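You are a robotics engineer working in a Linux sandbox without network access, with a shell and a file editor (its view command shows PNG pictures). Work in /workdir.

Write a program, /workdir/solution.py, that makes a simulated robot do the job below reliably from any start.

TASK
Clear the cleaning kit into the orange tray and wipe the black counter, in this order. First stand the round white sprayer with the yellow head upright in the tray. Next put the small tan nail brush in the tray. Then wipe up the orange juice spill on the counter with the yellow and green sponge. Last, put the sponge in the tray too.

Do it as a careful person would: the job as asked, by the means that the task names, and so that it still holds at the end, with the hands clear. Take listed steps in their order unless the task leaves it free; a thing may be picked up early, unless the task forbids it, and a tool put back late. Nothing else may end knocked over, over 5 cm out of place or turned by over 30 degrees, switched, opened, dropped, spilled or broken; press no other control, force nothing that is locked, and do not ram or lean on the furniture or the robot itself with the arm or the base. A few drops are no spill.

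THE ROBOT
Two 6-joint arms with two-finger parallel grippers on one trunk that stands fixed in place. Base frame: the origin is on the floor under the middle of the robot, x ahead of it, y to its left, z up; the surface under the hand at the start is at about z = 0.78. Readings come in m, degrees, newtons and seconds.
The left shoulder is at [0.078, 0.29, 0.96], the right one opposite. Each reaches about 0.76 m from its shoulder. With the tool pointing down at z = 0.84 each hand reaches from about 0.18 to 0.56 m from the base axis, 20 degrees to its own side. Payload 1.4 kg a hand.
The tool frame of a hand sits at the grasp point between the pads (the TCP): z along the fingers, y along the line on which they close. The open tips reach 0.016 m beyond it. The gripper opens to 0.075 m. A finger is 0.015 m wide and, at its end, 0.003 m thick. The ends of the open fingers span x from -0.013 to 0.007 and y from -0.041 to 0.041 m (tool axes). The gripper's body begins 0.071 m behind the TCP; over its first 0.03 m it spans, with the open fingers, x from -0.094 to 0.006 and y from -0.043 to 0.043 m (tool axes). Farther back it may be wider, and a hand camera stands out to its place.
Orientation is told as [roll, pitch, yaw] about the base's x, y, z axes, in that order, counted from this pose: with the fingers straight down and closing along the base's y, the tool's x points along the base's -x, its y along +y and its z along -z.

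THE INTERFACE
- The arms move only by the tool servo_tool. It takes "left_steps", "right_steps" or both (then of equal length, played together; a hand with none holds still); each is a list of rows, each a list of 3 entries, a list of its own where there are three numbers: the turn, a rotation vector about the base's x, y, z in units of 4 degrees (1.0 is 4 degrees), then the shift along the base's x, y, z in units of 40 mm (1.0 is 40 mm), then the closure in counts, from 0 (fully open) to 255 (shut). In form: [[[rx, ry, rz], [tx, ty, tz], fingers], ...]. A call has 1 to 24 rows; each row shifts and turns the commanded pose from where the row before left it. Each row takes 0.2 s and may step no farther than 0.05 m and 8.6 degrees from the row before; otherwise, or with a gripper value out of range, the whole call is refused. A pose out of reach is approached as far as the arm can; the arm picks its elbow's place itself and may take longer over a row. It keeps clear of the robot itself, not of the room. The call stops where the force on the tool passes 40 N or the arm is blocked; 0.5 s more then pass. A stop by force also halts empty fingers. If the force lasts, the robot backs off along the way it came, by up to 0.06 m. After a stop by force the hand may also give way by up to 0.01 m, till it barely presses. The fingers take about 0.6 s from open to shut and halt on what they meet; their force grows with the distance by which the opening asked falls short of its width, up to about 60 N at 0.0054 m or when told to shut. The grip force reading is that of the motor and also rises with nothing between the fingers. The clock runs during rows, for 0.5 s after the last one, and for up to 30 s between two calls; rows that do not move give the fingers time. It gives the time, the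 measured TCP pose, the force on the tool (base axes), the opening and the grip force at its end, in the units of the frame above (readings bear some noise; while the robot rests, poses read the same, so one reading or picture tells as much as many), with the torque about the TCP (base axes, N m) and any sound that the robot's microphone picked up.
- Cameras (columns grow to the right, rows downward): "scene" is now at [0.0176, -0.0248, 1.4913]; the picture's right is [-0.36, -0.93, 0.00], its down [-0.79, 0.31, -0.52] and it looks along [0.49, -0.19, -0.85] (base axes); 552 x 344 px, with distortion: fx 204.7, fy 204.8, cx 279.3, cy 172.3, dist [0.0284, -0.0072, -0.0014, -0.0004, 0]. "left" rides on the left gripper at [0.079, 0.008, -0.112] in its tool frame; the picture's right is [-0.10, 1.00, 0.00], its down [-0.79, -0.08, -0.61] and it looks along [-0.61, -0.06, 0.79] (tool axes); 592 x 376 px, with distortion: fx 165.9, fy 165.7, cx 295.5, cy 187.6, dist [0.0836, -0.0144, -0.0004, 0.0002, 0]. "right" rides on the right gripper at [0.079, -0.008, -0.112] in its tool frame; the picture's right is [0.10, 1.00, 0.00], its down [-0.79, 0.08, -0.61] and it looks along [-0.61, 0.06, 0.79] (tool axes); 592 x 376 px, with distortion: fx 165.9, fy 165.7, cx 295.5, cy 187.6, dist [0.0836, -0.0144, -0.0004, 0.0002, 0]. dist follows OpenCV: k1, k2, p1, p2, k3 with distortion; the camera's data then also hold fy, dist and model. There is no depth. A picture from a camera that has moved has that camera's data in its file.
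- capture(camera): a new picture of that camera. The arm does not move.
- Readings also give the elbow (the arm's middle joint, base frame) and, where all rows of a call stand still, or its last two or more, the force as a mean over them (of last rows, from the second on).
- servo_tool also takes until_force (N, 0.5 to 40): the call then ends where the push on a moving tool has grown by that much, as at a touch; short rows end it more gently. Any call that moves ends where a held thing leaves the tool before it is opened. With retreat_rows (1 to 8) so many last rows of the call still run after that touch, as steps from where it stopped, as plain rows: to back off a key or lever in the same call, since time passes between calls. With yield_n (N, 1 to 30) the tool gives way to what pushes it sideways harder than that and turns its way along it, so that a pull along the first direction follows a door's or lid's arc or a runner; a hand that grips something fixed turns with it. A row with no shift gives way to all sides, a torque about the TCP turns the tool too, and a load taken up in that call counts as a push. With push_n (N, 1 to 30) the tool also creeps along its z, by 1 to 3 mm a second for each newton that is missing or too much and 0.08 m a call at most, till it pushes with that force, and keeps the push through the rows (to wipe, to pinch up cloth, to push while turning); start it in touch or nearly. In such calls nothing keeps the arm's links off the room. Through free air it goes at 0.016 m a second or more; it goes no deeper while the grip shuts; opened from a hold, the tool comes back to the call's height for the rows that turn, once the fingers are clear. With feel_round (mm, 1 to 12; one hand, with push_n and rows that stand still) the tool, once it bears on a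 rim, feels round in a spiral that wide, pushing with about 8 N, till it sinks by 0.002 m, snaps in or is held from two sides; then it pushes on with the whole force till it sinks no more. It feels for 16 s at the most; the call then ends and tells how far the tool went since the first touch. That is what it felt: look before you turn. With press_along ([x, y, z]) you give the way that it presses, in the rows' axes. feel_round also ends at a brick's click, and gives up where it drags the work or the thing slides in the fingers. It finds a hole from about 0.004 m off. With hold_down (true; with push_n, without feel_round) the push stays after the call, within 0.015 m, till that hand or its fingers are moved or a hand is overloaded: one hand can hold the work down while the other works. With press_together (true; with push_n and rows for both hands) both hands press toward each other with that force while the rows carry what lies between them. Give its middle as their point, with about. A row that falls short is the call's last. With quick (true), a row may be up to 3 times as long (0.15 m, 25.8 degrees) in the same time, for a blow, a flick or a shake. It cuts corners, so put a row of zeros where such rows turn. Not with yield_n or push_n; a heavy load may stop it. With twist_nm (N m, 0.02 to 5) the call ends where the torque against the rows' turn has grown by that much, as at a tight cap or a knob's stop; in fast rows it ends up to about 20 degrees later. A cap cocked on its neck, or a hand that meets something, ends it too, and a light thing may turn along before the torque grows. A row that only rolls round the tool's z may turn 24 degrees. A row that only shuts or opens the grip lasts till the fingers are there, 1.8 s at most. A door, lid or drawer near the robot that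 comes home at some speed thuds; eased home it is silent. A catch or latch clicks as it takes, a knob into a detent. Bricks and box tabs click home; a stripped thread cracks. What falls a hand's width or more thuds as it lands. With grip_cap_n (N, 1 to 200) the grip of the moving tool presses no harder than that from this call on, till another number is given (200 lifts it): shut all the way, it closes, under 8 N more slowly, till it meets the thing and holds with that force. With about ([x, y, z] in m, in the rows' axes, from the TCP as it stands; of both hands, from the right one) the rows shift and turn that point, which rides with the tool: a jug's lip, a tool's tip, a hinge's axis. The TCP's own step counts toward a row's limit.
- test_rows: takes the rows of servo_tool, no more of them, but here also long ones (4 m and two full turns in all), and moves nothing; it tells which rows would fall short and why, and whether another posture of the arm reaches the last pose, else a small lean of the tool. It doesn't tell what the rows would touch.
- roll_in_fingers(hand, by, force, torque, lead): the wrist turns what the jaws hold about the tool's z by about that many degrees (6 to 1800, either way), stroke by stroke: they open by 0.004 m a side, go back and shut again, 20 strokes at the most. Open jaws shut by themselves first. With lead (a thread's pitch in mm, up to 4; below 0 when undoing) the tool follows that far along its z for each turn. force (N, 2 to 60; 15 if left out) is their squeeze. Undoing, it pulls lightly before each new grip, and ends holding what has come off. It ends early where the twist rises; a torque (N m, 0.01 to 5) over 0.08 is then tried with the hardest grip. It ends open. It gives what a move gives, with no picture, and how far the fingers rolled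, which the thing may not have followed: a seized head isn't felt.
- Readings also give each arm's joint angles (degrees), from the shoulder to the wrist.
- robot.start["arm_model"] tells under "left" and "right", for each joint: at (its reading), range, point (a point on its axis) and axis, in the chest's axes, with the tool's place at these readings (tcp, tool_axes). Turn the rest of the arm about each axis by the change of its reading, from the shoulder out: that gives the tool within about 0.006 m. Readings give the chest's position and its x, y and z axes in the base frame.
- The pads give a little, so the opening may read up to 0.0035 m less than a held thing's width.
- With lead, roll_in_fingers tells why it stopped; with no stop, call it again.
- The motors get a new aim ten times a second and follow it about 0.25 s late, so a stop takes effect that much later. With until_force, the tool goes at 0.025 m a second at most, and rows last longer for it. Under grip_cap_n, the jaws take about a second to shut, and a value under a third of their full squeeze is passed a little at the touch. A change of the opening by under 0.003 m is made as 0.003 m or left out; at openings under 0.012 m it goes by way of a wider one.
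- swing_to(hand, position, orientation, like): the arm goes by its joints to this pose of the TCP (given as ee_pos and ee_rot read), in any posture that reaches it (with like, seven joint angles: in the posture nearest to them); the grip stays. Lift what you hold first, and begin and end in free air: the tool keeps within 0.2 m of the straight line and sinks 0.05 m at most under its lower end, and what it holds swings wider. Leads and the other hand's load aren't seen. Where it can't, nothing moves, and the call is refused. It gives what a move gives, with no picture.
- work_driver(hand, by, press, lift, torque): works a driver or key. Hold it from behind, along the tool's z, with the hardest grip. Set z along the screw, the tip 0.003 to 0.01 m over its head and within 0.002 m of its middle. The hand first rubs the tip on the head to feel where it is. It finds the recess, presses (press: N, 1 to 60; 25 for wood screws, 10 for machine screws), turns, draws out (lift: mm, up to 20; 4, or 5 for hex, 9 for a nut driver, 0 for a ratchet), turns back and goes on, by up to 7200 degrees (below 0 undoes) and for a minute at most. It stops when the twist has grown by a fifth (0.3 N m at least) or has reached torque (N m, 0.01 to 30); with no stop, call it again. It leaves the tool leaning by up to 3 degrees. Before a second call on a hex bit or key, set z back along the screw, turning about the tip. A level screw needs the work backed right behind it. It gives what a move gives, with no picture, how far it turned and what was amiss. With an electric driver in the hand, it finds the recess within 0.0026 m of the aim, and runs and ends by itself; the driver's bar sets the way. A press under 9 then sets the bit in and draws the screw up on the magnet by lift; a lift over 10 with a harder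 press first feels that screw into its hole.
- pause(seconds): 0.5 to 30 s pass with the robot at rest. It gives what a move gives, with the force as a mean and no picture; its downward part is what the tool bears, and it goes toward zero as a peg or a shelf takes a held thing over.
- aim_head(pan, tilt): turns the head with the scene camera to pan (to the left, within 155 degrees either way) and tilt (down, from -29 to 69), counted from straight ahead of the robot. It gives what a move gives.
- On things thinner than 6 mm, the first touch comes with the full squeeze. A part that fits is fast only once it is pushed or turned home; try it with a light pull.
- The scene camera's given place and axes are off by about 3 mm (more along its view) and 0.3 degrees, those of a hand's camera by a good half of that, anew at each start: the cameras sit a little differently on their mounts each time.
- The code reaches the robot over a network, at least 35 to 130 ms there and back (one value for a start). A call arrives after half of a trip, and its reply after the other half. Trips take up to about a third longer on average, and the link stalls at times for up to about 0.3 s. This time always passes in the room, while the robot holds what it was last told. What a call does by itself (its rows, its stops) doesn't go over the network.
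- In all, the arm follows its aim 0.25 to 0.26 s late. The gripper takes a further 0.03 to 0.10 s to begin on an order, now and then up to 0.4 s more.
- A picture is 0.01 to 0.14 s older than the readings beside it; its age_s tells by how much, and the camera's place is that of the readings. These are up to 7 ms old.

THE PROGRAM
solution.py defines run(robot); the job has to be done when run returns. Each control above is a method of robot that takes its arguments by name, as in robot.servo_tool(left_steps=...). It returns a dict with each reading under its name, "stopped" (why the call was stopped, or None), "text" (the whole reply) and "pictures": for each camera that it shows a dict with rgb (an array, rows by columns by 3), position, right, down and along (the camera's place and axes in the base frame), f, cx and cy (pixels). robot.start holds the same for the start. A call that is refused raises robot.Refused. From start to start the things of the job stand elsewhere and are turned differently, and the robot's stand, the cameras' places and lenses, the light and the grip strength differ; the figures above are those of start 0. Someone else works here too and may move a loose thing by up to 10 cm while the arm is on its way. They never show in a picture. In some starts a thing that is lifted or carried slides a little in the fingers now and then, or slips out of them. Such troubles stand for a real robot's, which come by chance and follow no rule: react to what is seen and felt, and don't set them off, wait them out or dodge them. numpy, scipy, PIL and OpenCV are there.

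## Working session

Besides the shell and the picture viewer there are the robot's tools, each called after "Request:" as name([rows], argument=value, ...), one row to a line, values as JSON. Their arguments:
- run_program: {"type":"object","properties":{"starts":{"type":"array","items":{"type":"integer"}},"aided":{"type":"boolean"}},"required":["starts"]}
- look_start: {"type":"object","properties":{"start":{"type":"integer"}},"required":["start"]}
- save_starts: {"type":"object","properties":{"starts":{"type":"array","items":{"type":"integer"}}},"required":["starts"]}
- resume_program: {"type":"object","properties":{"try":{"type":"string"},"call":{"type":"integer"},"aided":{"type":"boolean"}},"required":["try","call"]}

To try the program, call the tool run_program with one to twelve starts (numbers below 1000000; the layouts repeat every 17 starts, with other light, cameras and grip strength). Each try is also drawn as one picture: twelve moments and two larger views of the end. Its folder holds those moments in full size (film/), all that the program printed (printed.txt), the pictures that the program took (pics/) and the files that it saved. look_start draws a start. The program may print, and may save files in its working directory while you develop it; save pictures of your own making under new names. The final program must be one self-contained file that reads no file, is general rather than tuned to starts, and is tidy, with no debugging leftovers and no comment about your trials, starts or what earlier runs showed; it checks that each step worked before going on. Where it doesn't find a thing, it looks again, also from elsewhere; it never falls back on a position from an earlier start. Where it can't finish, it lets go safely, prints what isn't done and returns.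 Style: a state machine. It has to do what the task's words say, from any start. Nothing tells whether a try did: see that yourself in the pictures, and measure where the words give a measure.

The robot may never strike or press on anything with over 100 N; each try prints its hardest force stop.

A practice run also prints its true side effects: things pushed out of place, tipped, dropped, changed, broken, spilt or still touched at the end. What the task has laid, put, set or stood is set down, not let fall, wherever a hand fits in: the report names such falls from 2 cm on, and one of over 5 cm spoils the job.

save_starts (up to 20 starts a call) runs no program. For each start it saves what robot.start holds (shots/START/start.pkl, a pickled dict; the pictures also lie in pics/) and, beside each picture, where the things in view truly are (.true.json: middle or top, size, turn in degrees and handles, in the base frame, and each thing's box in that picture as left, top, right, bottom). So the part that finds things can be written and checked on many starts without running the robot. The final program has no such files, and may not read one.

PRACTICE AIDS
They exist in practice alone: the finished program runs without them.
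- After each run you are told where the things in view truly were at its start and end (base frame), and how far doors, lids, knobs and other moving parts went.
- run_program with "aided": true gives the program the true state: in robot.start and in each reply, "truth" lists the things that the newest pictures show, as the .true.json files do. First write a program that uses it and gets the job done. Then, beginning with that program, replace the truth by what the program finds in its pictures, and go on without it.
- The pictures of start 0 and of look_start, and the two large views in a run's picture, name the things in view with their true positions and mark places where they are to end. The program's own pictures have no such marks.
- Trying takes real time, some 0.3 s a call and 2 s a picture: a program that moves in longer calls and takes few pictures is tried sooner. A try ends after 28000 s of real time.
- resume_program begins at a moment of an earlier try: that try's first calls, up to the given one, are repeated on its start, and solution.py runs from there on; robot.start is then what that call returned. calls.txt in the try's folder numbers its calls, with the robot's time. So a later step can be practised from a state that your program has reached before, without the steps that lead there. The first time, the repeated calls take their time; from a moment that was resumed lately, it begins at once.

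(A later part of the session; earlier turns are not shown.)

```bash
cd /workdir && cat src/40_arm.py src/50_plans.py
```

```text
# ---------------------------------------------------------------- arms

class Arm:
    """One arm. Poses are the hand's true ones: the readings corrected by calibrate()."""

    SHOULDER, UPPER, FORE, KINK, WRIST = 0.02, 0.264, 0.25224, 13.76, 0.074
    TOOL = shift([0.044, 0, 0.1663])
    # Joint ranges; the elbow's ends short of being stretched.
    LOW = np.array([-148.0, -88, 26, -88, 2, -118])
    HIGH = np.array([173.0, 118, 175, 88, 178, 118])
    # By how much friction makes each joint trail its command.
    LAG = np.array([0.17, 0.6, 0.3, 0.24, 0.25, 0.25])
    WRIST_MOTOR = apply(about(Y, -90), lathe((0.036, -0.03), (0.036, 0.03), (0.036, 0.076))[::2])

    def __init__(self, robot, side):
        self.robot, self.side = robot, side
        self.sign = 1 if side == "right" else -1
        self.base = shift(np.add(robot.start["chest position"], [0.06, -0.3 * self.sign, 0]))
        self.joint_error, self.base_error = np.zeros(6), np.zeros(3)
        self.lead, self.closure = np.zeros(6), 0
        self.load = self.held = None
        self.calibrated = False
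        self.take_readings(robot.start)
        self.mount = inverse(self.read_pose) @ View(robot.start["pictures"][side]).pose

    def take_readings(self, reply):
        self.read_pose = shift(reply[self.side + "_ee_pos"])
        rotation = Rotation.from_euler("xyz", reply[self.side + "_ee_rot"], degrees=True)
        self.read_pose[:3, :3] = rotation.as_matrix() * [-1, 1, -1]
        self.opening = reply[self.side + "_opening"]
        self.grip_force = reply[self.side + "_grip_force"]

    def holds(self):
        return self.opening > 0.008 and self.grip_force > 2.0

    # Kinematics of the ideal arm.

    def frames(self, joints):
        """Poses of the shoulder, the elbow, the forearm's end, the wrist's middle and the tool."""
        q = np.moveaxis(joints, -1, 0)
        chain = [self.base @ about(Z, self.sign * q[0]) @ shift(X * self.SHOULDER)]
        for angle, length in ((q[1], self.UPPER), (q[2] - self.KINK, self.FORE),
                              (q[3] + self.KINK, self.WRIST)):
            chain.append(chain[-1] @ about(Y, angle) @ shift(Z * length))
        hand = about(X, self.sign * (q[4] - 90)) @ about(Z, self.sign * q[5]) @ self.TOOL
        return chain + [chain[-1] @ hand]

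    def solve(self, tool):
        """Joints for a tool pose; a pose out of reach gives joints out of range."""
        local = inverse(self.base) @ tool @ inverse(self.TOOL)
        azimuth = np.degrees(np.arctan2(local[..., 1, 3], local[..., 0, 3]))
        local = about(Z, -azimuth) @ local
        pitch = np.arctan2(local[..., 0, 2], local[..., 2, 2]) % (2 * np.pi)
        out = local[..., 0, 3] - self.WRIST * np.sin(pitch) - self.SHOULDER
        up = local[..., 2, 3] - self.WRIST * np.cos(pitch)
        bend = np.arccos(np.clip((out ** 2 + up ** 2 - self.UPPER ** 2 - self.FORE ** 2)
                                 / (2 * self.UPPER * self.FORE), -1, 1))
        upper = np.arctan2(out, up) - np.arctan2(self.FORE * np.sin(bend),
                                                 self.UPPER + self.FORE * np.cos(bend))
        pitch, upper, bend = np.degrees([pitch, upper, bend])
        hand = about(Y, -pitch) @ local
        swing = np.degrees(np.arctan2(-hand[..., 1, 2], hand[..., 2, 2]))
        spin = np.degrees(np.arctan2(-hand[..., 0, 1], hand[..., 0, 0]))
        return np.stack([self.sign * azimuth, upper, bend + self.KINK, pitch - upper - bend - self.KINK,
                         90 + self.sign * swing, self.sign * spin], -1)

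    # Kinematics of the real arm.

    def joints_for(self, tool):
        return self.solve(shift(-self.base_error) @ tool)

    def pose_for(self, joints):
        return shift(self.base_error) @ self.frames(joints)[-1]

    def joint_range(self):
        return self.LOW + np.maximum(self.joint_error, 0), self.HIGH + np.minimum(self.joint_error, 0)

    def margin(self, tool):
        """The least room that any joint has left at a tool pose; below zero it is out of reach."""
        joints, (low, high) = self.joints_for(tool), self.joint_range()
        return np.minimum(joints - low, high - joints).min(-1)

    def strain(self, tool):
        """By how much the elbow is too straight at a tool pose to guide the hand precisely."""
        return np.maximum(54 - self.joints_for(tool)[..., 2] + self.joint_error[2], 0)

    def clears_trunk(self, tool):
        """Whether the forearm's end stays ahead of the robot's body, or above it."""
        end = place_of(self.frames(self.joints_for(tool))[2])
        return (end[..., 0] > 0.21) | (end[..., 2] > 1.0)

    def nearest(self, tool, spare=3.0):
        """The joints within range that come nearest to a tool pose."""
        low, high = self.joint_range()
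        return np.clip(self.joints_for(tool), low + spare, high - spare)

    def bearing(self, point):
        offset = point - place_of(self.base)
        return np.degrees(np.arctan2(offset[..., 1], offset[..., 0]))

    @property
    def pose(self):
        return self.pose_for(self.solve(self.read_pose) + self.joint_error)

    def skin(self, tool, opening):
        """Points on the hand and the wrist."""
        wrist = shift(self.base_error) @ self.frames(self.joints_for(tool))[-2]
        return np.concatenate([apply(tool, np.vstack([Gripper.fingers(opening), Gripper.body(opening)])),
                               apply(wrist, self.WRIST_MOTOR)], -2)

    def spine(self, tool):
        """Points along the middle of the arm and the hand."""
        chain = [place_of(frame) + self.base_error for frame in self.frames(self.joints_for(tool))]
        return np.stack([first + share * (last - first) for first, last in zip(chain, chain[1:])
                         for share in np.linspace(0.2, 1, 5)], -2)

    # Sight.

    def look(self):
        """A view from the hand's camera, with the camera where it truly is."""
        picture = self.robot.capture(camera=self.side)["pictures"][self.side]
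        view = View(picture, inverse(self.mount), self.opening)
        self.read_pose = view.pose @ inverse(self.mount)
        view.pose = self.pose @ self.mount
        return view

    def calibrate(self, sightings, tray):
        """Fit the arm's errors to sightings of the tray, each (view, pose as read, outline rays).

        Returns whether the fit explains what was seen.
        """
        read = np.stack([sighting[1] for sighting in sightings])
        joints = self.solve(read)

        def errors(x):
            """The readings are off mainly in orientation, so the base makes up for the place."""
            return x[:6], x[6:] + place_of(read - self.frames(joints + x[:6])[-1]).mean(0)

        def residuals(x):
            self.joint_error, self.base_error = errors(x)
            gaps = []
            for tool, (view, _, rays) in zip(self.pose_for(joints + x[:6]), sightings):
                view.pose = tool @ self.mount
                gaps.append(view.gaps(tray, Tray.parts["orange"], rays[::3]))
            return np.concatenate(gaps)

        robust_fit(residuals, (0.6, 0.6, 0.6, 3, 3, 3, 0.008, 0.008, 0.005), (25, 10, 4, 1.5))
        self.calibrated = np.mean([outline_found(view, Tray, tray, "orange", rays)
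                                   for view, _, rays in sightings]) > 0.7
        if not self.calibrated:
            self.joint_error, self.base_error = np.zeros(6), np.zeros(3)
        return self.calibrated

    # Motion.

    def play(self, rows, **options):
        reply = self.robot.servo_tool(**{self.side + "_steps": rows}, **options)
        self.take_readings(reply)
        if reply["stopped"]:
            self.lead = np.zeros(6)
        return reply["stopped"]

    def play_through(self, aims, **options):
        """Go through joint readings; returns why it stopped, if so, and the readings left.

        Each joint's command leads it by its lag. The rows count from where the hand is,
        so they also make up for what it missed before.
        """
        joints, leads = np.vstack([self.solve(self.read_pose), aims]), [self.lead]
        for aim, step in zip(aims, np.diff(joints, axis=0)):
            gain = np.interp(aim[2], (32, 48), (0, 7))   # a straight elbow's lag is erratic
            leads.append(np.clip(leads[-1] + gain * step, -self.LAG, self.LAG))
        commands, self.lead = self.frames(joints + leads)[-1], leads[-1]
        rows, aim_of_row = [], []
        for k, (rotvec, offset) in enumerate(map(difference, commands, commands[1:])):
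            count = 1 + int(max(np.linalg.norm(rotvec) / 8.0, np.linalg.norm(offset) / 0.045))
            rows += [[(rotvec / count / 4).tolist(), (offset / count / 0.04).tolist(), self.closure]] * count
            aim_of_row += [k] * count
        for first in range(0, len(rows), 24):
            stopped = self.play(rows[first:first + 24], **options)
            if stopped:
                row = re.search(r"row (\d+)", stopped)
                return stopped, aims[aim_of_row[first:][:int(row[1]) if row else 1][-1]:]
        return None, []

    def follow(self, path, **options):
        """Lead the hand along the poses, one a row; returns why it stopped early, if it did.

        A soft thing that gives in the fingers can be reported as lost; then the hand goes on.
        """
        aims = self.joints_for(np.asarray(path)) - self.joint_error
        for _ in range(6):
            stopped, aims = self.play_through(aims, **options)
            if not (stopped and "left the tool" in stopped and self.holds()):
                break
        return stopped

    def move(self, goal, step=0.012, **options):
        return self.follow(between(self.pose, goal, step, 4.0), **options)

    def settle(self, goal):
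        """Close the gap that the soft joints leave, above all in the way that the fingers close."""
        for _ in range(3):
            rotvec, offset = difference(np.eye(4), inverse(goal) @ self.pose)
            if np.all(np.abs(offset) < (0.004, 0.002, 0.003)) and np.linalg.norm(rotvec) < 2:
                break
            stopped = self.move(goal)
            if stopped:
                return stopped
        return None

    def creep(self, start, goal):
        """Go along a straight way in short steps and get back onto it after each."""
        for station in [start, *between(start, goal, 0.009)]:
            stopped = self.settle(station)
            if stopped:
                return stopped
        return None

    def set_fingers(self, opening, rows=4, **options):
        self.closure = int(np.clip(round(255 * (1 - opening / Gripper.widest)), 0, 255))
        return self.play([[[0, 0, 0], [0, 0, 0], self.closure]] * rows, **options)


# ---------------------------------------------------------------- plans
# "things" maps each shape that stands on the counter or in the tray to its pose.

STAND = (-0.3, -0.5, 0.0), (0.162, 0.5, 0.86)
OVER_RIM = 0.08     # a lift that takes a thing clear over the tray's rim
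HIGH = 1.04         # a height at which the hand passes over the sprayer
QUARTER_TURN = 72   # a roll from which a block settles onto its next face


def clearance(points, things):
    """For each set of points, its least distance from the things and from the robot's stand."""
    gaps = [shape.distance(apply(inverse(pose), points)) for shape, pose in things.items()]
    return np.min([box_distance(points, *STAND), *gaps], 0).min(-1)


def without(things, *shapes):
    return {shape: pose for shape, pose in things.items() if shape not in shapes}


def joints_above(arm, tool, height, toward):
    """The tool raised to a height and, as far as its reach demands, turned like another pose."""
    rotvec = np.outer(np.linspace(0, 1, 6), difference(tool, toward)[0])
    poses = displaced(tool, rotvec, Z * max(0.0, height - tool[2, 3]))
    return arm.nearest(poses[np.argmax(np.minimum(arm.margin(poses), 2.0))], 1.0)


def plan_route(arm, goal, things, lowest=0.0):
    """The lowest way to a tool pose that keeps the hand and its load well clear of everything."""
    start, best, best_room = arm.pose, None, -np.inf
    for height in [lowest] + [h for h in np.arange(0.86, 1.13, 0.02) if h > lowest]:
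        stations = [arm.joints_for(start), joints_above(arm, start, height, goal),
                    joints_above(arm, goal, height, start), arm.nearest(goal, 1.0)]
        joints = []
        for first, last in zip(stations, stations[1:]):
            length = np.linalg.norm(place_of(arm.pose_for(last) - arm.pose_for(first)))
            count = int(np.ceil(max(np.abs(last - first).max() / 6.5, length / 0.028) - 0.1))
            joints.extend(np.linspace(first, last, count + 1)[1:])
        path = arm.pose_for(np.array(joints + [stations[-1]]))
        tools = np.concatenate([[start], path])
        points = arm.skin(tools, arm.opening)
        if arm.load:
            points = np.concatenate([points, apply(tools @ arm.held, arm.load.skin())], -2)
        gaps = np.minimum(clearance(points, things), points[..., 2].min(-1) - COUNTER)
        from_ends = [np.linalg.norm(points[..., :2] - points[k, :, :2], axis=-1).max(-1) for k in (0, -1)]
        wanted = np.minimum(gaps[0] + 0.25 * from_ends[0], gaps[-1] + 0.25 * from_ends[1]) - 0.004
        room = (gaps - np.minimum(wanted, 0.028)).min()
        if room >= 0:
            return path
        if room > best_room and gaps[1:].min() > min(0.01, gaps[0]):
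            best, best_room = path, room
    if best is None:
        raise Setback(f"the {arm.side} hand finds no free way")
    return best


def grips_of(shape):
    """The tool poses that take a thing, in its frame, and how awkward each is."""
    if shape is Sprayer:
        heading, skew, lean = grid((0, 180), range(-30, 31, 5), range(15, 50, 5))
        return (shift([0, 0, 0.17]) @ tool_turn(heading + skew, lean),
                abs(lean - 30) + 1.5 * abs(skew) + heading / 6)
    heading, lean, roll, back = grid((0, 180), range(-20, 55, 5), range(-15, 16, 3), (0, 0.01, 0.02))
    tools = tool_turn(0.0, lean, roll)
    lowest = apply(tools, Gripper.fingers(shape.size[1]))[..., 2].min(-1)
    height = shape.fingertips_at - lowest - 0.0003 * abs(roll)
    ahead = -back - 0.008 * np.sin(np.radians(lean))
    return (upright(0, 0, 0, heading) @ upright(ahead, 0, height, 0) @ tools,
            abs(lean - shape.best_lean) + 4 * abs(roll) + 1200 * back)


def is_awkward(grip):
    """Whether a block is taken too much aslant to be wiped with or set into the tray."""
    return abs(grip[0, 2]) > np.sin(np.radians(31)) or abs(grip[1, 2]) > np.sin(np.radians(7))


def is_unsure(arm, pose, grip):
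    """Whether a grip on a block at that pose is likely to miss it or to tip it."""
    return arm.strain(pose @ grip) > 10 or abs(grip[1, 2]) > np.sin(np.radians(7))


def plan_grips(arm, shape, things):
    """The grips with which the arm can take a thing where it lies, best first."""
    grips, cost = grips_of(shape)
    tools = things[shape] @ grips
    margin = np.min([arm.margin(pose) for pose in (
        tools, tools @ shape.approach, raised(tools, 0.02))], 0)
    cost = cost + np.maximum(10 - margin, 0) + 1.5 * arm.strain(tools)
    grips, tools, cost = grips[margin > 2], tools[margin > 2], cost[margin > 2]
    points = arm.skin(tools, shape.approach_opening)
    room = np.minimum(clearance(points, without(things, shape)),
                      apply(tools, Gripper.body(0))[..., 2].min(-1) - COUNTER - 0.01)
    cost = cost + 3000 * np.maximum(0.012 - room, 0)
    return [grips[k] for k in np.argsort(cost) if room[k] > 0.003]


def plan_nudge(arm, shape, pose, obstacles):
    """Two tool poses between which the fingertips draw the nearer end of a block toward the arm.

    None if the block points at the arm already, or if the fingers cannot get behind it.
    """
    way = -about(Z, arm.bearing(place_of(pose)))[:3, 0]
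    along, across = way @ pose[:3, :2]
    contact = apply(pose, np.array([[0.026 * np.sign(along), -shape.size[1] / 2 * np.sign(across), 0.011]]))[0]
    aside, lean, run_up = grid(range(-45, 46, 15), range(0, 55, 5), (0.02, 0.03, 0.04, 0.05))
    touch = shift(contact) @ tool_turn(arm.bearing(contact) + aside, lean) @ shift([0, 0, -0.016])
    starts, ends = shift(-np.outer(run_up, way)) @ touch, shift(0.035 * way) @ touch
    margin = np.min([arm.margin(tool) for tool in (starts, ends, starts @ shape.approach)], 0)
    room = np.minimum(clearance(arm.skin(starts, Gripper.for_nudging), obstacles),
                      clearance(arm.skin(ends, Gripper.for_nudging), without(obstacles, shape)))
    cost = lean + 0.5 * abs(aside) + 300 * run_up + arm.strain(starts) + 3000 * np.maximum(0.01 - room, 0)
    usable = np.flatnonzero((margin > 3) & (room > 0.002))
    if abs(across) < 0.55 or len(usable) == 0:
        return None
    best = usable[np.argmin(cost[usable])]
    return starts[best], ends[best]


def plan_spots(arm, shape, held, things):
    """Poses in the tray for a thing held like that, and how much room each leaves round it."""
    x, y, yaw = grid(np.arange(-0.09, 0.091, 0.005), np.arange(-0.06, 0.061, 0.005), range(0, 360, 15))
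    spots, others = things[Tray] @ upright(x, y, Tray.floor, yaw), without(things, shape)
    tools = spots @ inverse(held)
    spots = spots[np.minimum(arm.margin(tools), arm.margin(raised(tools, OVER_RIM))) > 3]
    for points in (shape.skin()[::10], shape.skin()):
        room = clearance(apply(spots, points), others)
        spots, room = spots[room > -shape.give], room[room > -shape.give]
    tools = spots @ inverse(held)
    hand = np.min([clearance(arm.skin(raised(tools, height), shape.width), others)
                   for height in (0, OVER_RIM / 2)], 0)
    # The fingers open slowly and may brush against what stands beside them.
    opened = clearance(apply(tools, Gripper.fingers(shape.release_opening)), others) + 0.005
    hand = np.minimum(hand, opened)
    return spots[hand > 0.001], np.minimum(room, hand)[hand > 0.001]


def plan_spot(arm, shape, held, things):
    """Where in the tray to set a held thing down; None if there is no room for it."""
    spots, room = plan_spots(arm, shape, held, things)
    if len(spots) == 0:
        return None
    tools = spots @ inverse(held)
    score = -0.00002 * np.abs(arm.joints_for(tools)[:, 5]) - 0.0002 * arm.strain(tools)
    if shape is Sprayer:
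        from_left_arm = np.linalg.norm(place_of(spots)[:, :2] - [0.06, 0.3], axis=1)
        score = 5 * score + np.minimum(room, 0.010) + 0.2 * from_left_arm
    elif shape is Brush and Sponge in things and not in_tray(things[Sponge], things[Tray]):
        left = room_for_sponge(arm, spots, things)
        score += np.minimum(room + 0.003, left) + 0.1 * (room + left)
    else:
        score += room
    return spots[np.argmax(score)]


def room_for_sponge(arm, brush_spots, things):
    """For each spot of the brush, the most room that the sponge would still find."""
    grip = shift([0, 0, 0.025]) @ tool_turn(0.0, 20.0)
    spots, room = plan_spots(arm, Sponge, inverse(grip), without(things, Brush))
    points = np.vstack([Sponge.skin()[1::2], apply(grip, Gripper.fingers(Sponge.size[1])[:36:3])])
    best, to_brush = np.full(len(brush_spots), -0.02), inverse(brush_spots)
    for k in np.argsort(-room)[:400:2]:
        gaps = Brush.distance(apply(to_brush @ spots[k], points)).min(-1)
        best = np.maximum(best, np.minimum(gaps, room[k]))
    return best


def plan_views(arm, middle, things):
    """Tool poses from which the hand's camera looks down on a place from different sides."""
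    views = []
    for aside in (45, 0, -45):
        heading = arm.bearing(middle) + aside * arm.sign
        height, lean = grid((0.99, 1.02, 1.05), (10, 15, 20, 25, 30, 35, 40))
        back = np.multiply.outer((height - 0.84) * np.tan(np.radians(lean)) + 0.01, X)
        tools = upright(*middle[:2], height, heading) @ shift(-back) @ tool_turn(0.0, lean)
        usable = (arm.margin(tools) > 6) & (clearance(arm.skin(tools, Gripper.widest), things) > 0.04)
        views.extend(tools[usable][:1])
    return views


def plan_counter_spot(arm, near, things, clutter, spill):
    """The nearest free place on the counter to set the load down and take it again with a good grip.

    A block that has tumbled is set on its edge, so that it comes to lie a quarter turn further.
    """
    shape = arm.load
    posture = shape.rolled(QUARTER_TURN) if shape.tumbled else np.eye(4)
    hold = posture @ inverse(arm.held)
    x, y, yaw = grid(np.arange(-0.2, 0.21, 0.02), np.arange(-0.24, 0.25, 0.02), range(0, 360, 15))
    spots = upright(near[0, 3] + x, near[1, 3] + y, COUNTER, yaw_of(near) + yaw)
    grips, cost = grips_of(shape)
    easy = grips[np.argmin(cost)]
    reached = np.all([(arm.margin(spots @ tool) > 4) & arm.clears_trunk(spots @ tool)
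                      for grip in (hold, easy) for tool in (grip, grip @ shape.approach)], 0)
    reached &= place_of(spots)[:, 0] > min(near[0, 3], things[Tray][0, 3]) - 0.001
    cost = np.hypot(x, y) + 0.0003 * abs(wrap(yaw)) + 0.01 * arm.strain(spots @ easy)
    spots, cost = spots[reached], cost[reached]
    points = np.concatenate([apply(spots, shape.skin())] + [
        arm.skin(spots @ grip, shape.approach_opening) for grip in (hold, easy)], -2)
    room = clearance(points, without(things, shape))
    spots, cost, points, room = (array[room > 0.008] for array in (spots, cost, points, room))
    if len(spots) == 0:
        raise Setback(f"there is no place to set the {shape.name} down")
    if spill is not None:
        room = np.minimum(room, clutter.distance(points).min(-1))
        room = np.minimum(room, shape.distance(apply(inverse(spots), spill.outset[::5])).min(-1))
    return spots[np.argmin(cost + 10 * np.maximum(0.02 - room, 0))] @ posture


def plan_strokes(arm, juice, things, clutter):
    """Strokes of the held sponge, across its length, that cover the juice; each as its two ends."""
    half_lane, overrun = 0.034, 0.035
    yaw, aside = grid(range(0, 360, 15), np.arange(-0.06, 0.061, 0.01))
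    lanes = upright(*juice.mean(0), yaw) @ upright(aside, 0, 0, 0)
    stations = np.arange(-0.12, 0.121, 0.01)
    poses = lanes[:, None] @ upright(0, stations, 0, 0)
    tools = poses @ inverse(arm.held)
    free = np.minimum(arm.margin(tools), arm.margin(raised(tools, 0.03))) > 4
    sponge = np.vstack([Sponge.skin(), Sponge.skin() + 0.02 * Z])
    points = np.concatenate([apply(poses[free], sponge), arm.skin(tools[free], arm.opening)[:, ::3]], -2)
    crowded = np.zeros(free.shape, bool)
    crowded[free] = clutter.distance(points).min(-1) < 0.008
    free[free] = clearance(points, without(things, Sponge)) > 0.008
    local = apply(inverse(lanes), juice)
    left, strokes, last_yaw = np.ones(len(juice), bool), [], yaw_of(arm.pose @ arm.held)
    while left.any() and len(strokes) < 4:
        options = []
        for k, usable in itertools.product(range(len(lanes)), (free & ~crowded, free)):
            across, along = np.abs(local[k, :, 0]), local[k, :, 1]
            inside = left & (across < half_lane)
            if not inside.any():
                continue
            wanted = (stations > along[inside].min() - overrun) & (stations < along[inside].max() + overrun)
            run = max(np.split(np.arange(len(stations)), np.flatnonzero(np.diff(usable[k] & wanted)) + 1),
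                      key=lambda part: (usable[k] & wanted)[part].sum())
            if len(run) < 5 or not (usable[k] & wanted)[run].all():
                continue
            wiped = inside & (along > stations[run[0]]) & (along < stations[run[-1]])
            score = (wiped.sum() / left.sum() + 0.3 * len(run) / wanted.sum() - 0.15 * crowded[k, run].sum()
                     - 0.001 * abs(wrap(yaw[k] - last_yaw)) - 2 * across[inside].mean())
            options.append((score, k, run, wiped))
        if not options:
            break
        _, k, run, wiped = max(options, key=lambda option: option[0])
        if not wiped.any():
            break
        strokes.append(poses[k, run[[0, -1]]])
        left, last_yaw = left & ~wiped, yaw[k]
    return strokes


def plan_lookout(arm, eye, spill, things, clutter):
    """A tool pose, low over the counter, at which the arm does not hide the spill from the head."""
    middle, now = spill.outset.mean(0), arm.pose @ arm.held
    x, y, yaw = grid(np.arange(-0.04, 0.21, 0.02), np.arange(-0.2, 0.21, 0.02), range(-60, 61, 30))
    poses = upright(middle[0] + x, middle[1] + y, COUNTER + 0.05, yaw_of(now) + yaw)
    poses = poses[arm.margin(poses @ inverse(arm.held)) > 4]
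    tools = poses @ inverse(arm.held)
    points = np.concatenate([apply(poses, Sponge.skin()), arm.skin(tools, arm.opening)[:, ::3]], -2)
    room = np.minimum(clearance(points, without(things, Sponge)), clutter.distance(points).min(-1) + 0.005)
    gaps = []
    for solid, radius in ((points, 0.0), (arm.spine(tools), 0.05)):
        scale = (eye[2] - COUNTER) / (eye[2] - solid[..., 2:])
        shadow = eye + (solid - eye) * scale
        gaps.append((np.linalg.norm(shadow - middle, axis=-1) - radius * scale[..., 0]).min(-1))
    in_sight = np.min(gaps, 0) - np.linalg.norm(spill.outset - middle, axis=-1).max()
    score = (np.minimum(in_sight, 0.03) + 10 * np.minimum(room - 0.02, 0)
             - 0.05 * np.linalg.norm(place_of(poses - now), axis=-1))
    return tools[np.argmax(score)]
```

```bash
cd /workdir && cat src/60_job.py
```

```text
# ---------------------------------------------------------------- the job

def unhindered(stopped):
    if stopped:
        raise Setback(stopped)


class Job:
    """The state machine: each state is a method that returns the next one.

    survey -> calibrate -> reach -> grasp -> stow -> survey, for each thing in turn. With the sponge,
    wipe and inspect come before stow. A setback leads to recover, and from there back to survey.
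    """

    HEAD_POSES = ((0, 55), (25, 55), (-25, 55), (0, 42), (0, 66))
    PATIENCE = 12   # tries at one step
    MOST_WIPES, MOST_SEARCHES, MOST_NUDGES = 7, 3, 3

    def __init__(self, robot):
        self.robot = robot
        self.arms = Arm(robot, "right"), Arm(robot, "left")
        self.head = None
        self.things, self.spill, self.clutter = {}, None, None
        self.arm = self.kind = self.shape = self.grip = self.aim = self.fallen = None
        self.tries, self.wipes, self.searches, self.nudges = Counter(), 0, 0, 0

    def run(self):
        state, setbacks = self.survey, 0
        while state is not None:
            try:
                state = state()
            except (Setback, self.robot.Refused) as setback:
                print(f"Setback in {state.__name__}: {setback}")
                setbacks += 1
                state = self.recover if setbacks < 2 * self.PATIENCE else self.give_up

    # What is known.

    def stowed(self, shape):
        return shape in self.things and in_tray(self.things[shape], self.things[Tray])

    def put_away(self, kind):
        """A thing that has slipped from the fingers into the tray still has to be set down there."""
        return self.stowed(kind) and kind is not self.fallen

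    def as_it_lies(self, kind):
        return next((shape for shape in self.things if issubclass(shape, kind)), None)

    def wiped(self):
        return self.spill is not None and len(self.spill.juice) == 0

    def steps_left(self):
        """The steps that are not done, in their order, each with the thing that it takes."""
        steps = (("stand the sprayer in the tray", Sprayer, self.put_away(Sprayer)),
                 ("put the nail brush in the tray", Brush, self.put_away(Brush)),
                 ("wipe up the juice", Sponge, self.wiped()),
                 ("put the sponge in the tray", Sponge, self.put_away(Sponge)))
        return [(words, shape) for words, shape, done in steps if not done]

    def sees_enough(self):
        """Whether all is done, or all that the next step takes has been found."""
        return all(self.as_it_lies(kind) and (kind is not Sponge or self.spill)
                   for _, kind in self.steps_left()[:1])

    def note(self, shape, pose):
        self.things[shape] = standing(pose, COUNTER + Tray.floor * in_tray(pose, self.things[Tray]))

    # Looking.

    def scene(self, head=HEAD_POSES[0]):
        if head != self.head:
            self.robot.aim_head(pan=head[0], tilt=head[1])
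            self.head = head
        return View(self.robot.capture(camera="scene")["pictures"]["scene"])

    def take_stock(self, view):
        """Add what a view shows to the things that are known."""
        tray = self.things[Tray] if Tray in self.things else find_tray(view)
        if tray is None:
            return
        self.things[Tray] = standing(tray)
        for kind in (Sprayer, Brush, Sponge):
            found = None if self.as_it_lies(kind) else find_either_way(view, kind, tray)
            if found and view.looks_down_on(found[1]):
                self.note(*found)

    def take_stock_of_spill(self, view):
        if self.wipes == 0:
            spill = Spill.find(view, self.things)
            if spill is not None:
                self.spill, self.clutter = spill, Clutter(view, self.things, spill)
        elif self.stowed(Sponge):
            self.spill.look_again(view, self.things, self.clutter)

    def look_closely(self):
        """The wanted thing's pose as the hand's camera sees it, height included."""
        view, last = self.arm.look(), self.things[self.shape]
        found = find_either_way(view, self.kind, self.things[Tray], last)
        if found is None:
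            raise Setback(f"the {self.kind.name} is not where it was")
        del self.things[self.shape]
        self.shape, pose = found
        pose = aligned(pose, last) if self.shape.symmetric else pose
        self.note(self.shape, pose)
        return standing(pose, pose[2, 3])

    def check_load(self):
        """See that the hand still holds its load, and how; returns the hand's view."""
        arm = self.arm
        if not arm.holds():
            raise Setback(f"the {arm.load.name} is not in the hand")
        view = arm.look()
        held = find_held(view, arm.load, arm.pose, arm.held) if arm.load is Sprayer else None
        if held is not None:
            arm.held = held
        return view

    def tray_has_moved(self):
        """Look at the tray past the arm; if it has been moved, what is in it has moved along."""
        last = self.things[Tray]
        tray = find_tray(self.scene(), last)
        if tray is None or not differ(last, aligned(tray, last), 0.012, 4):
            return False
        for shape in [Tray] + [shape for shape in (Sprayer, Brush, Sponge) if self.stowed(shape)]:
            self.things[shape] = aligned(tray, last) @ inverse(last) @ self.things[shape]
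        return True

    # Moving.

    def obstacles(self):
        return self.things if self.clutter is None else {**self.things, self.clutter: np.eye(4)}

    def travel(self, arm, goal, lowest=0.0):
        unhindered(arm.follow(plan_route(arm, goal, without(self.obstacles(), arm.load), lowest)))

    def park(self, arm):
        goal = shift([0.25, -0.46 * arm.sign, 1.03]) @ tool_turn(-40.0 * arm.sign, 12.0)
        if np.linalg.norm(place_of(goal - arm.pose)) > 0.05:
            self.travel(arm, goal, 0.0 if Sprayer in self.things else HIGH)

    def set_down(self, spot):
        """From above a spot, lower the load onto it, let go and draw the hand back."""
        arm, shape = self.arm, self.arm.load
        for height in (0.025, 0.012):
            unhindered(arm.move(raised(spot @ inverse(arm.held), height), 0.008))
            self.check_load()
        # From here on, a stop by force means that the load has touched down.
        tool = spot @ inverse(arm.held)
        stopped = arm.settle(raised(tool, 0.012)) or arm.move(raised(tool, -0.005), 0.004)
        if not arm.holds():
            raise Setback(stopped or f"the {shape.name} is not in the hand")
        rest, arm.load, self.things[shape] = arm.pose, None, spot
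        if shape is Sponge:
            self.shed_sponge(rest)
        else:
            arm.set_fingers(shape.release_opening)
        unhindered(arm.move(rest @ shape.approach))

    def shed_sponge(self, rest):
        """Open the fingers and see that the sponge stays behind, as it may cling to one of them."""
        arm, spot = self.arm, self.things[Sponge]
        for _ in range(3):
            arm.set_fingers(Sponge.size[1])
            arm.set_fingers(Sponge.release_opening, 2)
            unhindered(arm.move(rest @ shift(0.8 * place_of(Sponge.approach))))
            if sponge_lies_flat(arm.look(), spot):
                return
            unhindered(arm.move(rest))
            arm.set_fingers(0.8 * Sponge.size[1])
        raise Setback("the sponge clings to the fingers")

    # The states.

    def survey(self):
        """With the hands out of the way, see from the head how things stand."""
        for arm in self.arms:
            self.park(arm)
        self.things = {}
        for head in self.HEAD_POSES:
            view = self.scene(head)
            self.take_stock(view)
            self.take_stock_of_spill(view)
            if self.sees_enough():
                return self.choose
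        return self.search

    def search(self):
        """Look with the hands' cameras for what the head does not see."""
        for arm in self.arms if Tray in self.things else ():
            places = place_of(self.things[Tray]), place_of(arm.base) + 0.45 * X
            for tool in [tool for place in places for tool in plan_views(arm, place, self.things)]:
                if not self.sees_enough():
                    self.travel(arm, raised(tool, 0.03), HIGH)
                    self.take_stock(arm.look())
            self.park(arm)
        if self.sees_enough():
            return self.choose
        self.searches += 1
        return self.survey if self.searches < self.MOST_SEARCHES else self.give_up

    def choose(self):
        """Choose the next step and the arm for it."""
        if not self.steps_left():
            return self.finish
        step, self.kind = self.steps_left()[0]
        self.shape = self.as_it_lies(self.kind)
        self.tries[step] += 1
        able = [arm for arm in self.arms if plan_grips(arm, self.shape, self.things)]
        out_of_tries = self.tries[step] > self.PATIENCE
        if self.fallen is self.kind and self.stowed(self.kind) and (out_of_tries or not able):
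            self.fallen = None
            return self.survey
        if out_of_tries:
            return self.give_up
        place = place_of(self.things[self.shape])
        self.arm = min(able or self.arms, key=lambda arm: np.linalg.norm(place - place_of(arm.base)))
        return self.reach if self.arm.calibrated else self.calibrate

    def calibrate(self):
        """Find the arm's errors by looking at the tray from several sides."""
        arm, sightings = self.arm, []
        for tool in plan_views(arm, place_of(self.things[Tray]), self.things):
            self.travel(arm, tool)
            view = arm.look()
            sightings.extend((view, arm.read_pose, view.outline(patch))
                             for patch in blobs(view.mask("orange"), 500)[:1])
        if self.tray_has_moved():
            raise Setback("the tray has been moved")
        if not sightings or not arm.calibrate(sightings, self.things[Tray]):
            raise Setback(f"the {arm.side} hand's camera does not see the tray as it should")
        return self.reach

    def reach(self):
        """Bring the open hand to where it has the thing in close view."""
        arm = self.arm
        for _ in range(4):
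            shape = self.shape
            arm.set_fingers(shape.approach_opening, 1)
            grips, expected = plan_grips(arm, shape, self.things), self.things[shape]
            unsure = not grips or (self.nudges < self.MOST_NUDGES and is_unsure(arm, expected, grips[0]))
            if unsure and shape is not Sprayer and plan_nudge(arm, shape, expected, self.obstacles()):
                return self.nudge
            if not grips:
                raise Setback(f"the {shape.name} is out of reach")
            self.grip = grips[0]
            self.travel(arm, raised(expected @ self.grip @ shape.approach, shape.headroom))
            self.aim = self.look_closely()
            if self.shape is shape and not differ(expected, self.aim, 0.025, 15):
                return self.grasp
        raise Setback(f"the {shape.name} does not stay in its place")

    def nudge(self):
        """Push a block with the fingertips to where it is easier to take."""
        arm, shape = self.arm, self.shape
        self.nudges += 1
        arm.set_fingers(Gripper.for_nudging)
        self.travel(arm, plan_nudge(arm, shape, self.things[shape], self.obstacles())[0] @ shape.approach)
        pose = self.look_closely()
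        stroke = plan_nudge(arm, self.shape, pose, self.obstacles())
        if stroke is None:
            raise Setback(f"the fingers cannot get behind the {shape.name}")
        start, end = stroke
        unhindered(arm.move(start @ shape.approach) or arm.move(start, 0.008) or arm.move(end, 0.006))
        clear = between(end, start, 0.015)[0]
        unhindered(arm.move(clear) or arm.move(raised(clear, 0.06)))
        del self.things[self.shape]
        return self.survey

    def grasp(self):
        """Close in on the thing, looking on the way, take it and lift it."""
        arm, shape = self.arm, self.shape
        for share in (1.0, 0.55) if shape.headroom else (0.55,):
            unhindered(arm.settle(self.aim @ self.grip @ shift(share * place_of(shape.approach))))
            last, self.aim = self.aim, self.look_closely()
            if self.shape is not shape or differ(last, self.aim, 0.015, 20):
                raise Setback(f"the {shape.name} has been moved")
        tool = self.aim @ self.grip
        unhindered(arm.creep(tool @ shift(0.45 * place_of(shape.approach)), tool))
        arm.set_fingers(shape.grip_opening, 6)
        if not arm.holds():
            raise Setback(f"the fingers have missed the {shape.name}")
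        tool = inverse(self.aim) @ arm.pose
        centred = about(Z, -wrap(yaw_of(tool), 180)) @ shift(-Y * tool[1, 3]) @ tool
        arm.load, arm.held = shape, inverse(centred)
        unhindered(arm.move(raised(arm.pose, 0.025), 0.008))
        self.check_load()
        if differ(centred, inverse(arm.held), 0.008, 10):
            raise Setback(f"the {shape.name} has slid in the fingers")
        if shape.tumbled or (shape is Sponge and is_awkward(self.grip)):
            return self.set_aside
        return self.wipe if shape is Sponge and not self.wiped() else self.stow

    def set_aside(self):
        """Set the load down on the counter, to turn it over or to take it with a better grip."""
        arm = self.arm
        spot = plan_counter_spot(arm, self.aim, self.things, self.clutter, self.spill)
        self.travel(arm, raised(spot @ inverse(arm.held), 0.03))
        self.set_down(spot)
        return self.survey

    def wipe(self):
        """Rub the sponge to and fro over the juice, harder each time that some is left."""
        arm, depth = self.arm, 0.008 + 0.003 * min(self.wipes, 3)
        self.wipes += 1
        strokes = plan_strokes(arm, self.spill.juice, self.things, self.clutter)
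        if not strokes:
            raise Setback("the sponge cannot get at the juice")
        for ends in strokes:
            near, far = sorted(ends @ inverse(arm.held), key=lambda end: np.linalg.norm(place_of(end - arm.pose)))
            start = between(near, far, 0.02)[0]
            self.travel(arm, raised(start, 0.025))
            path = [arm.pose]
            for station in (start, far, near, between(near, far, 0.06)[0]):
                path.extend(between(path[-1], raised(station, -depth), 0.015))
            path.extend(between(path[-1], raised(path[-1], 0.03 + depth), 0.01))
            unhindered(arm.follow(path[1:]))
            self.check_load()
        return self.inspect

    def inspect(self):
        """Hold the sponge aside and see whether any juice is left."""
        arm, eye = self.arm, place_of(self.scene().pose)
        self.travel(arm, plan_lookout(arm, eye, self.spill, self.things, self.clutter))
        self.spill.look_again(self.scene(), {**self.things, Sponge: arm.pose @ arm.held}, self.clutter)
        return self.stow if self.wiped() or self.wipes >= self.MOST_WIPES else self.wipe

    def stow(self):
        """Carry the load to a free spot in the tray and set it down there."""
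        arm, shape = self.arm, self.arm.load
        for _ in range(4):
            held, spot = arm.held, plan_spot(arm, shape, arm.held, self.things)
            if spot is None:
                raise Setback(f"held like this, the {shape.name} finds no room in the tray")
            self.travel(arm, raised(spot @ inverse(held), OVER_RIM))
            self.check_load()
            if not self.tray_has_moved() and not differ(inverse(held), inverse(arm.held), 0.008, 6):
                self.fallen = None
                self.set_down(spot)
                return self.survey
        raise Setback(f"the {shape.name} does not stay as it is held")

    def recover(self):
        """Get the hand free and empty."""
        arm = self.arm
        if arm is None:
            return self.survey
        if arm.load and arm.holds():
            return self.set_aside
        if arm.load:
            self.things.pop(arm.load, None)
            self.fallen, arm.load = self.kind, None
        if arm.pose[2, 3] < 1.0:
            arm.set_fingers(self.kind.release_opening)
            arm.move(arm.pose_for(arm.nearest(arm.pose @ self.kind.approach)))
        return self.survey

    def give_up(self):
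        """Lower what is still held till it rests, let go, and tell what is not done."""
        for arm in self.arms:
            try:
                if arm.load and arm.holds():
                    underside = apply(arm.pose @ arm.held, arm.load.skin())[:, 2].min()
                    arm.move(raised(arm.pose, COUNTER - underside), until_force=8)
                    arm.set_fingers(arm.load.release_opening)
                    arm.move(arm.pose @ arm.load.approach)
                arm.load = None
                self.park(arm)
            except (Setback, self.robot.Refused) as setback:
                print(f"The {arm.side} hand stays where it is: {setback}")
        print("Not done:", "; ".join(words for words, _ in self.steps_left()))

    def finish(self):
        print("Done: the counter is wiped and the kit is in the tray.")


def run(robot):
    Job(robot).run()
```

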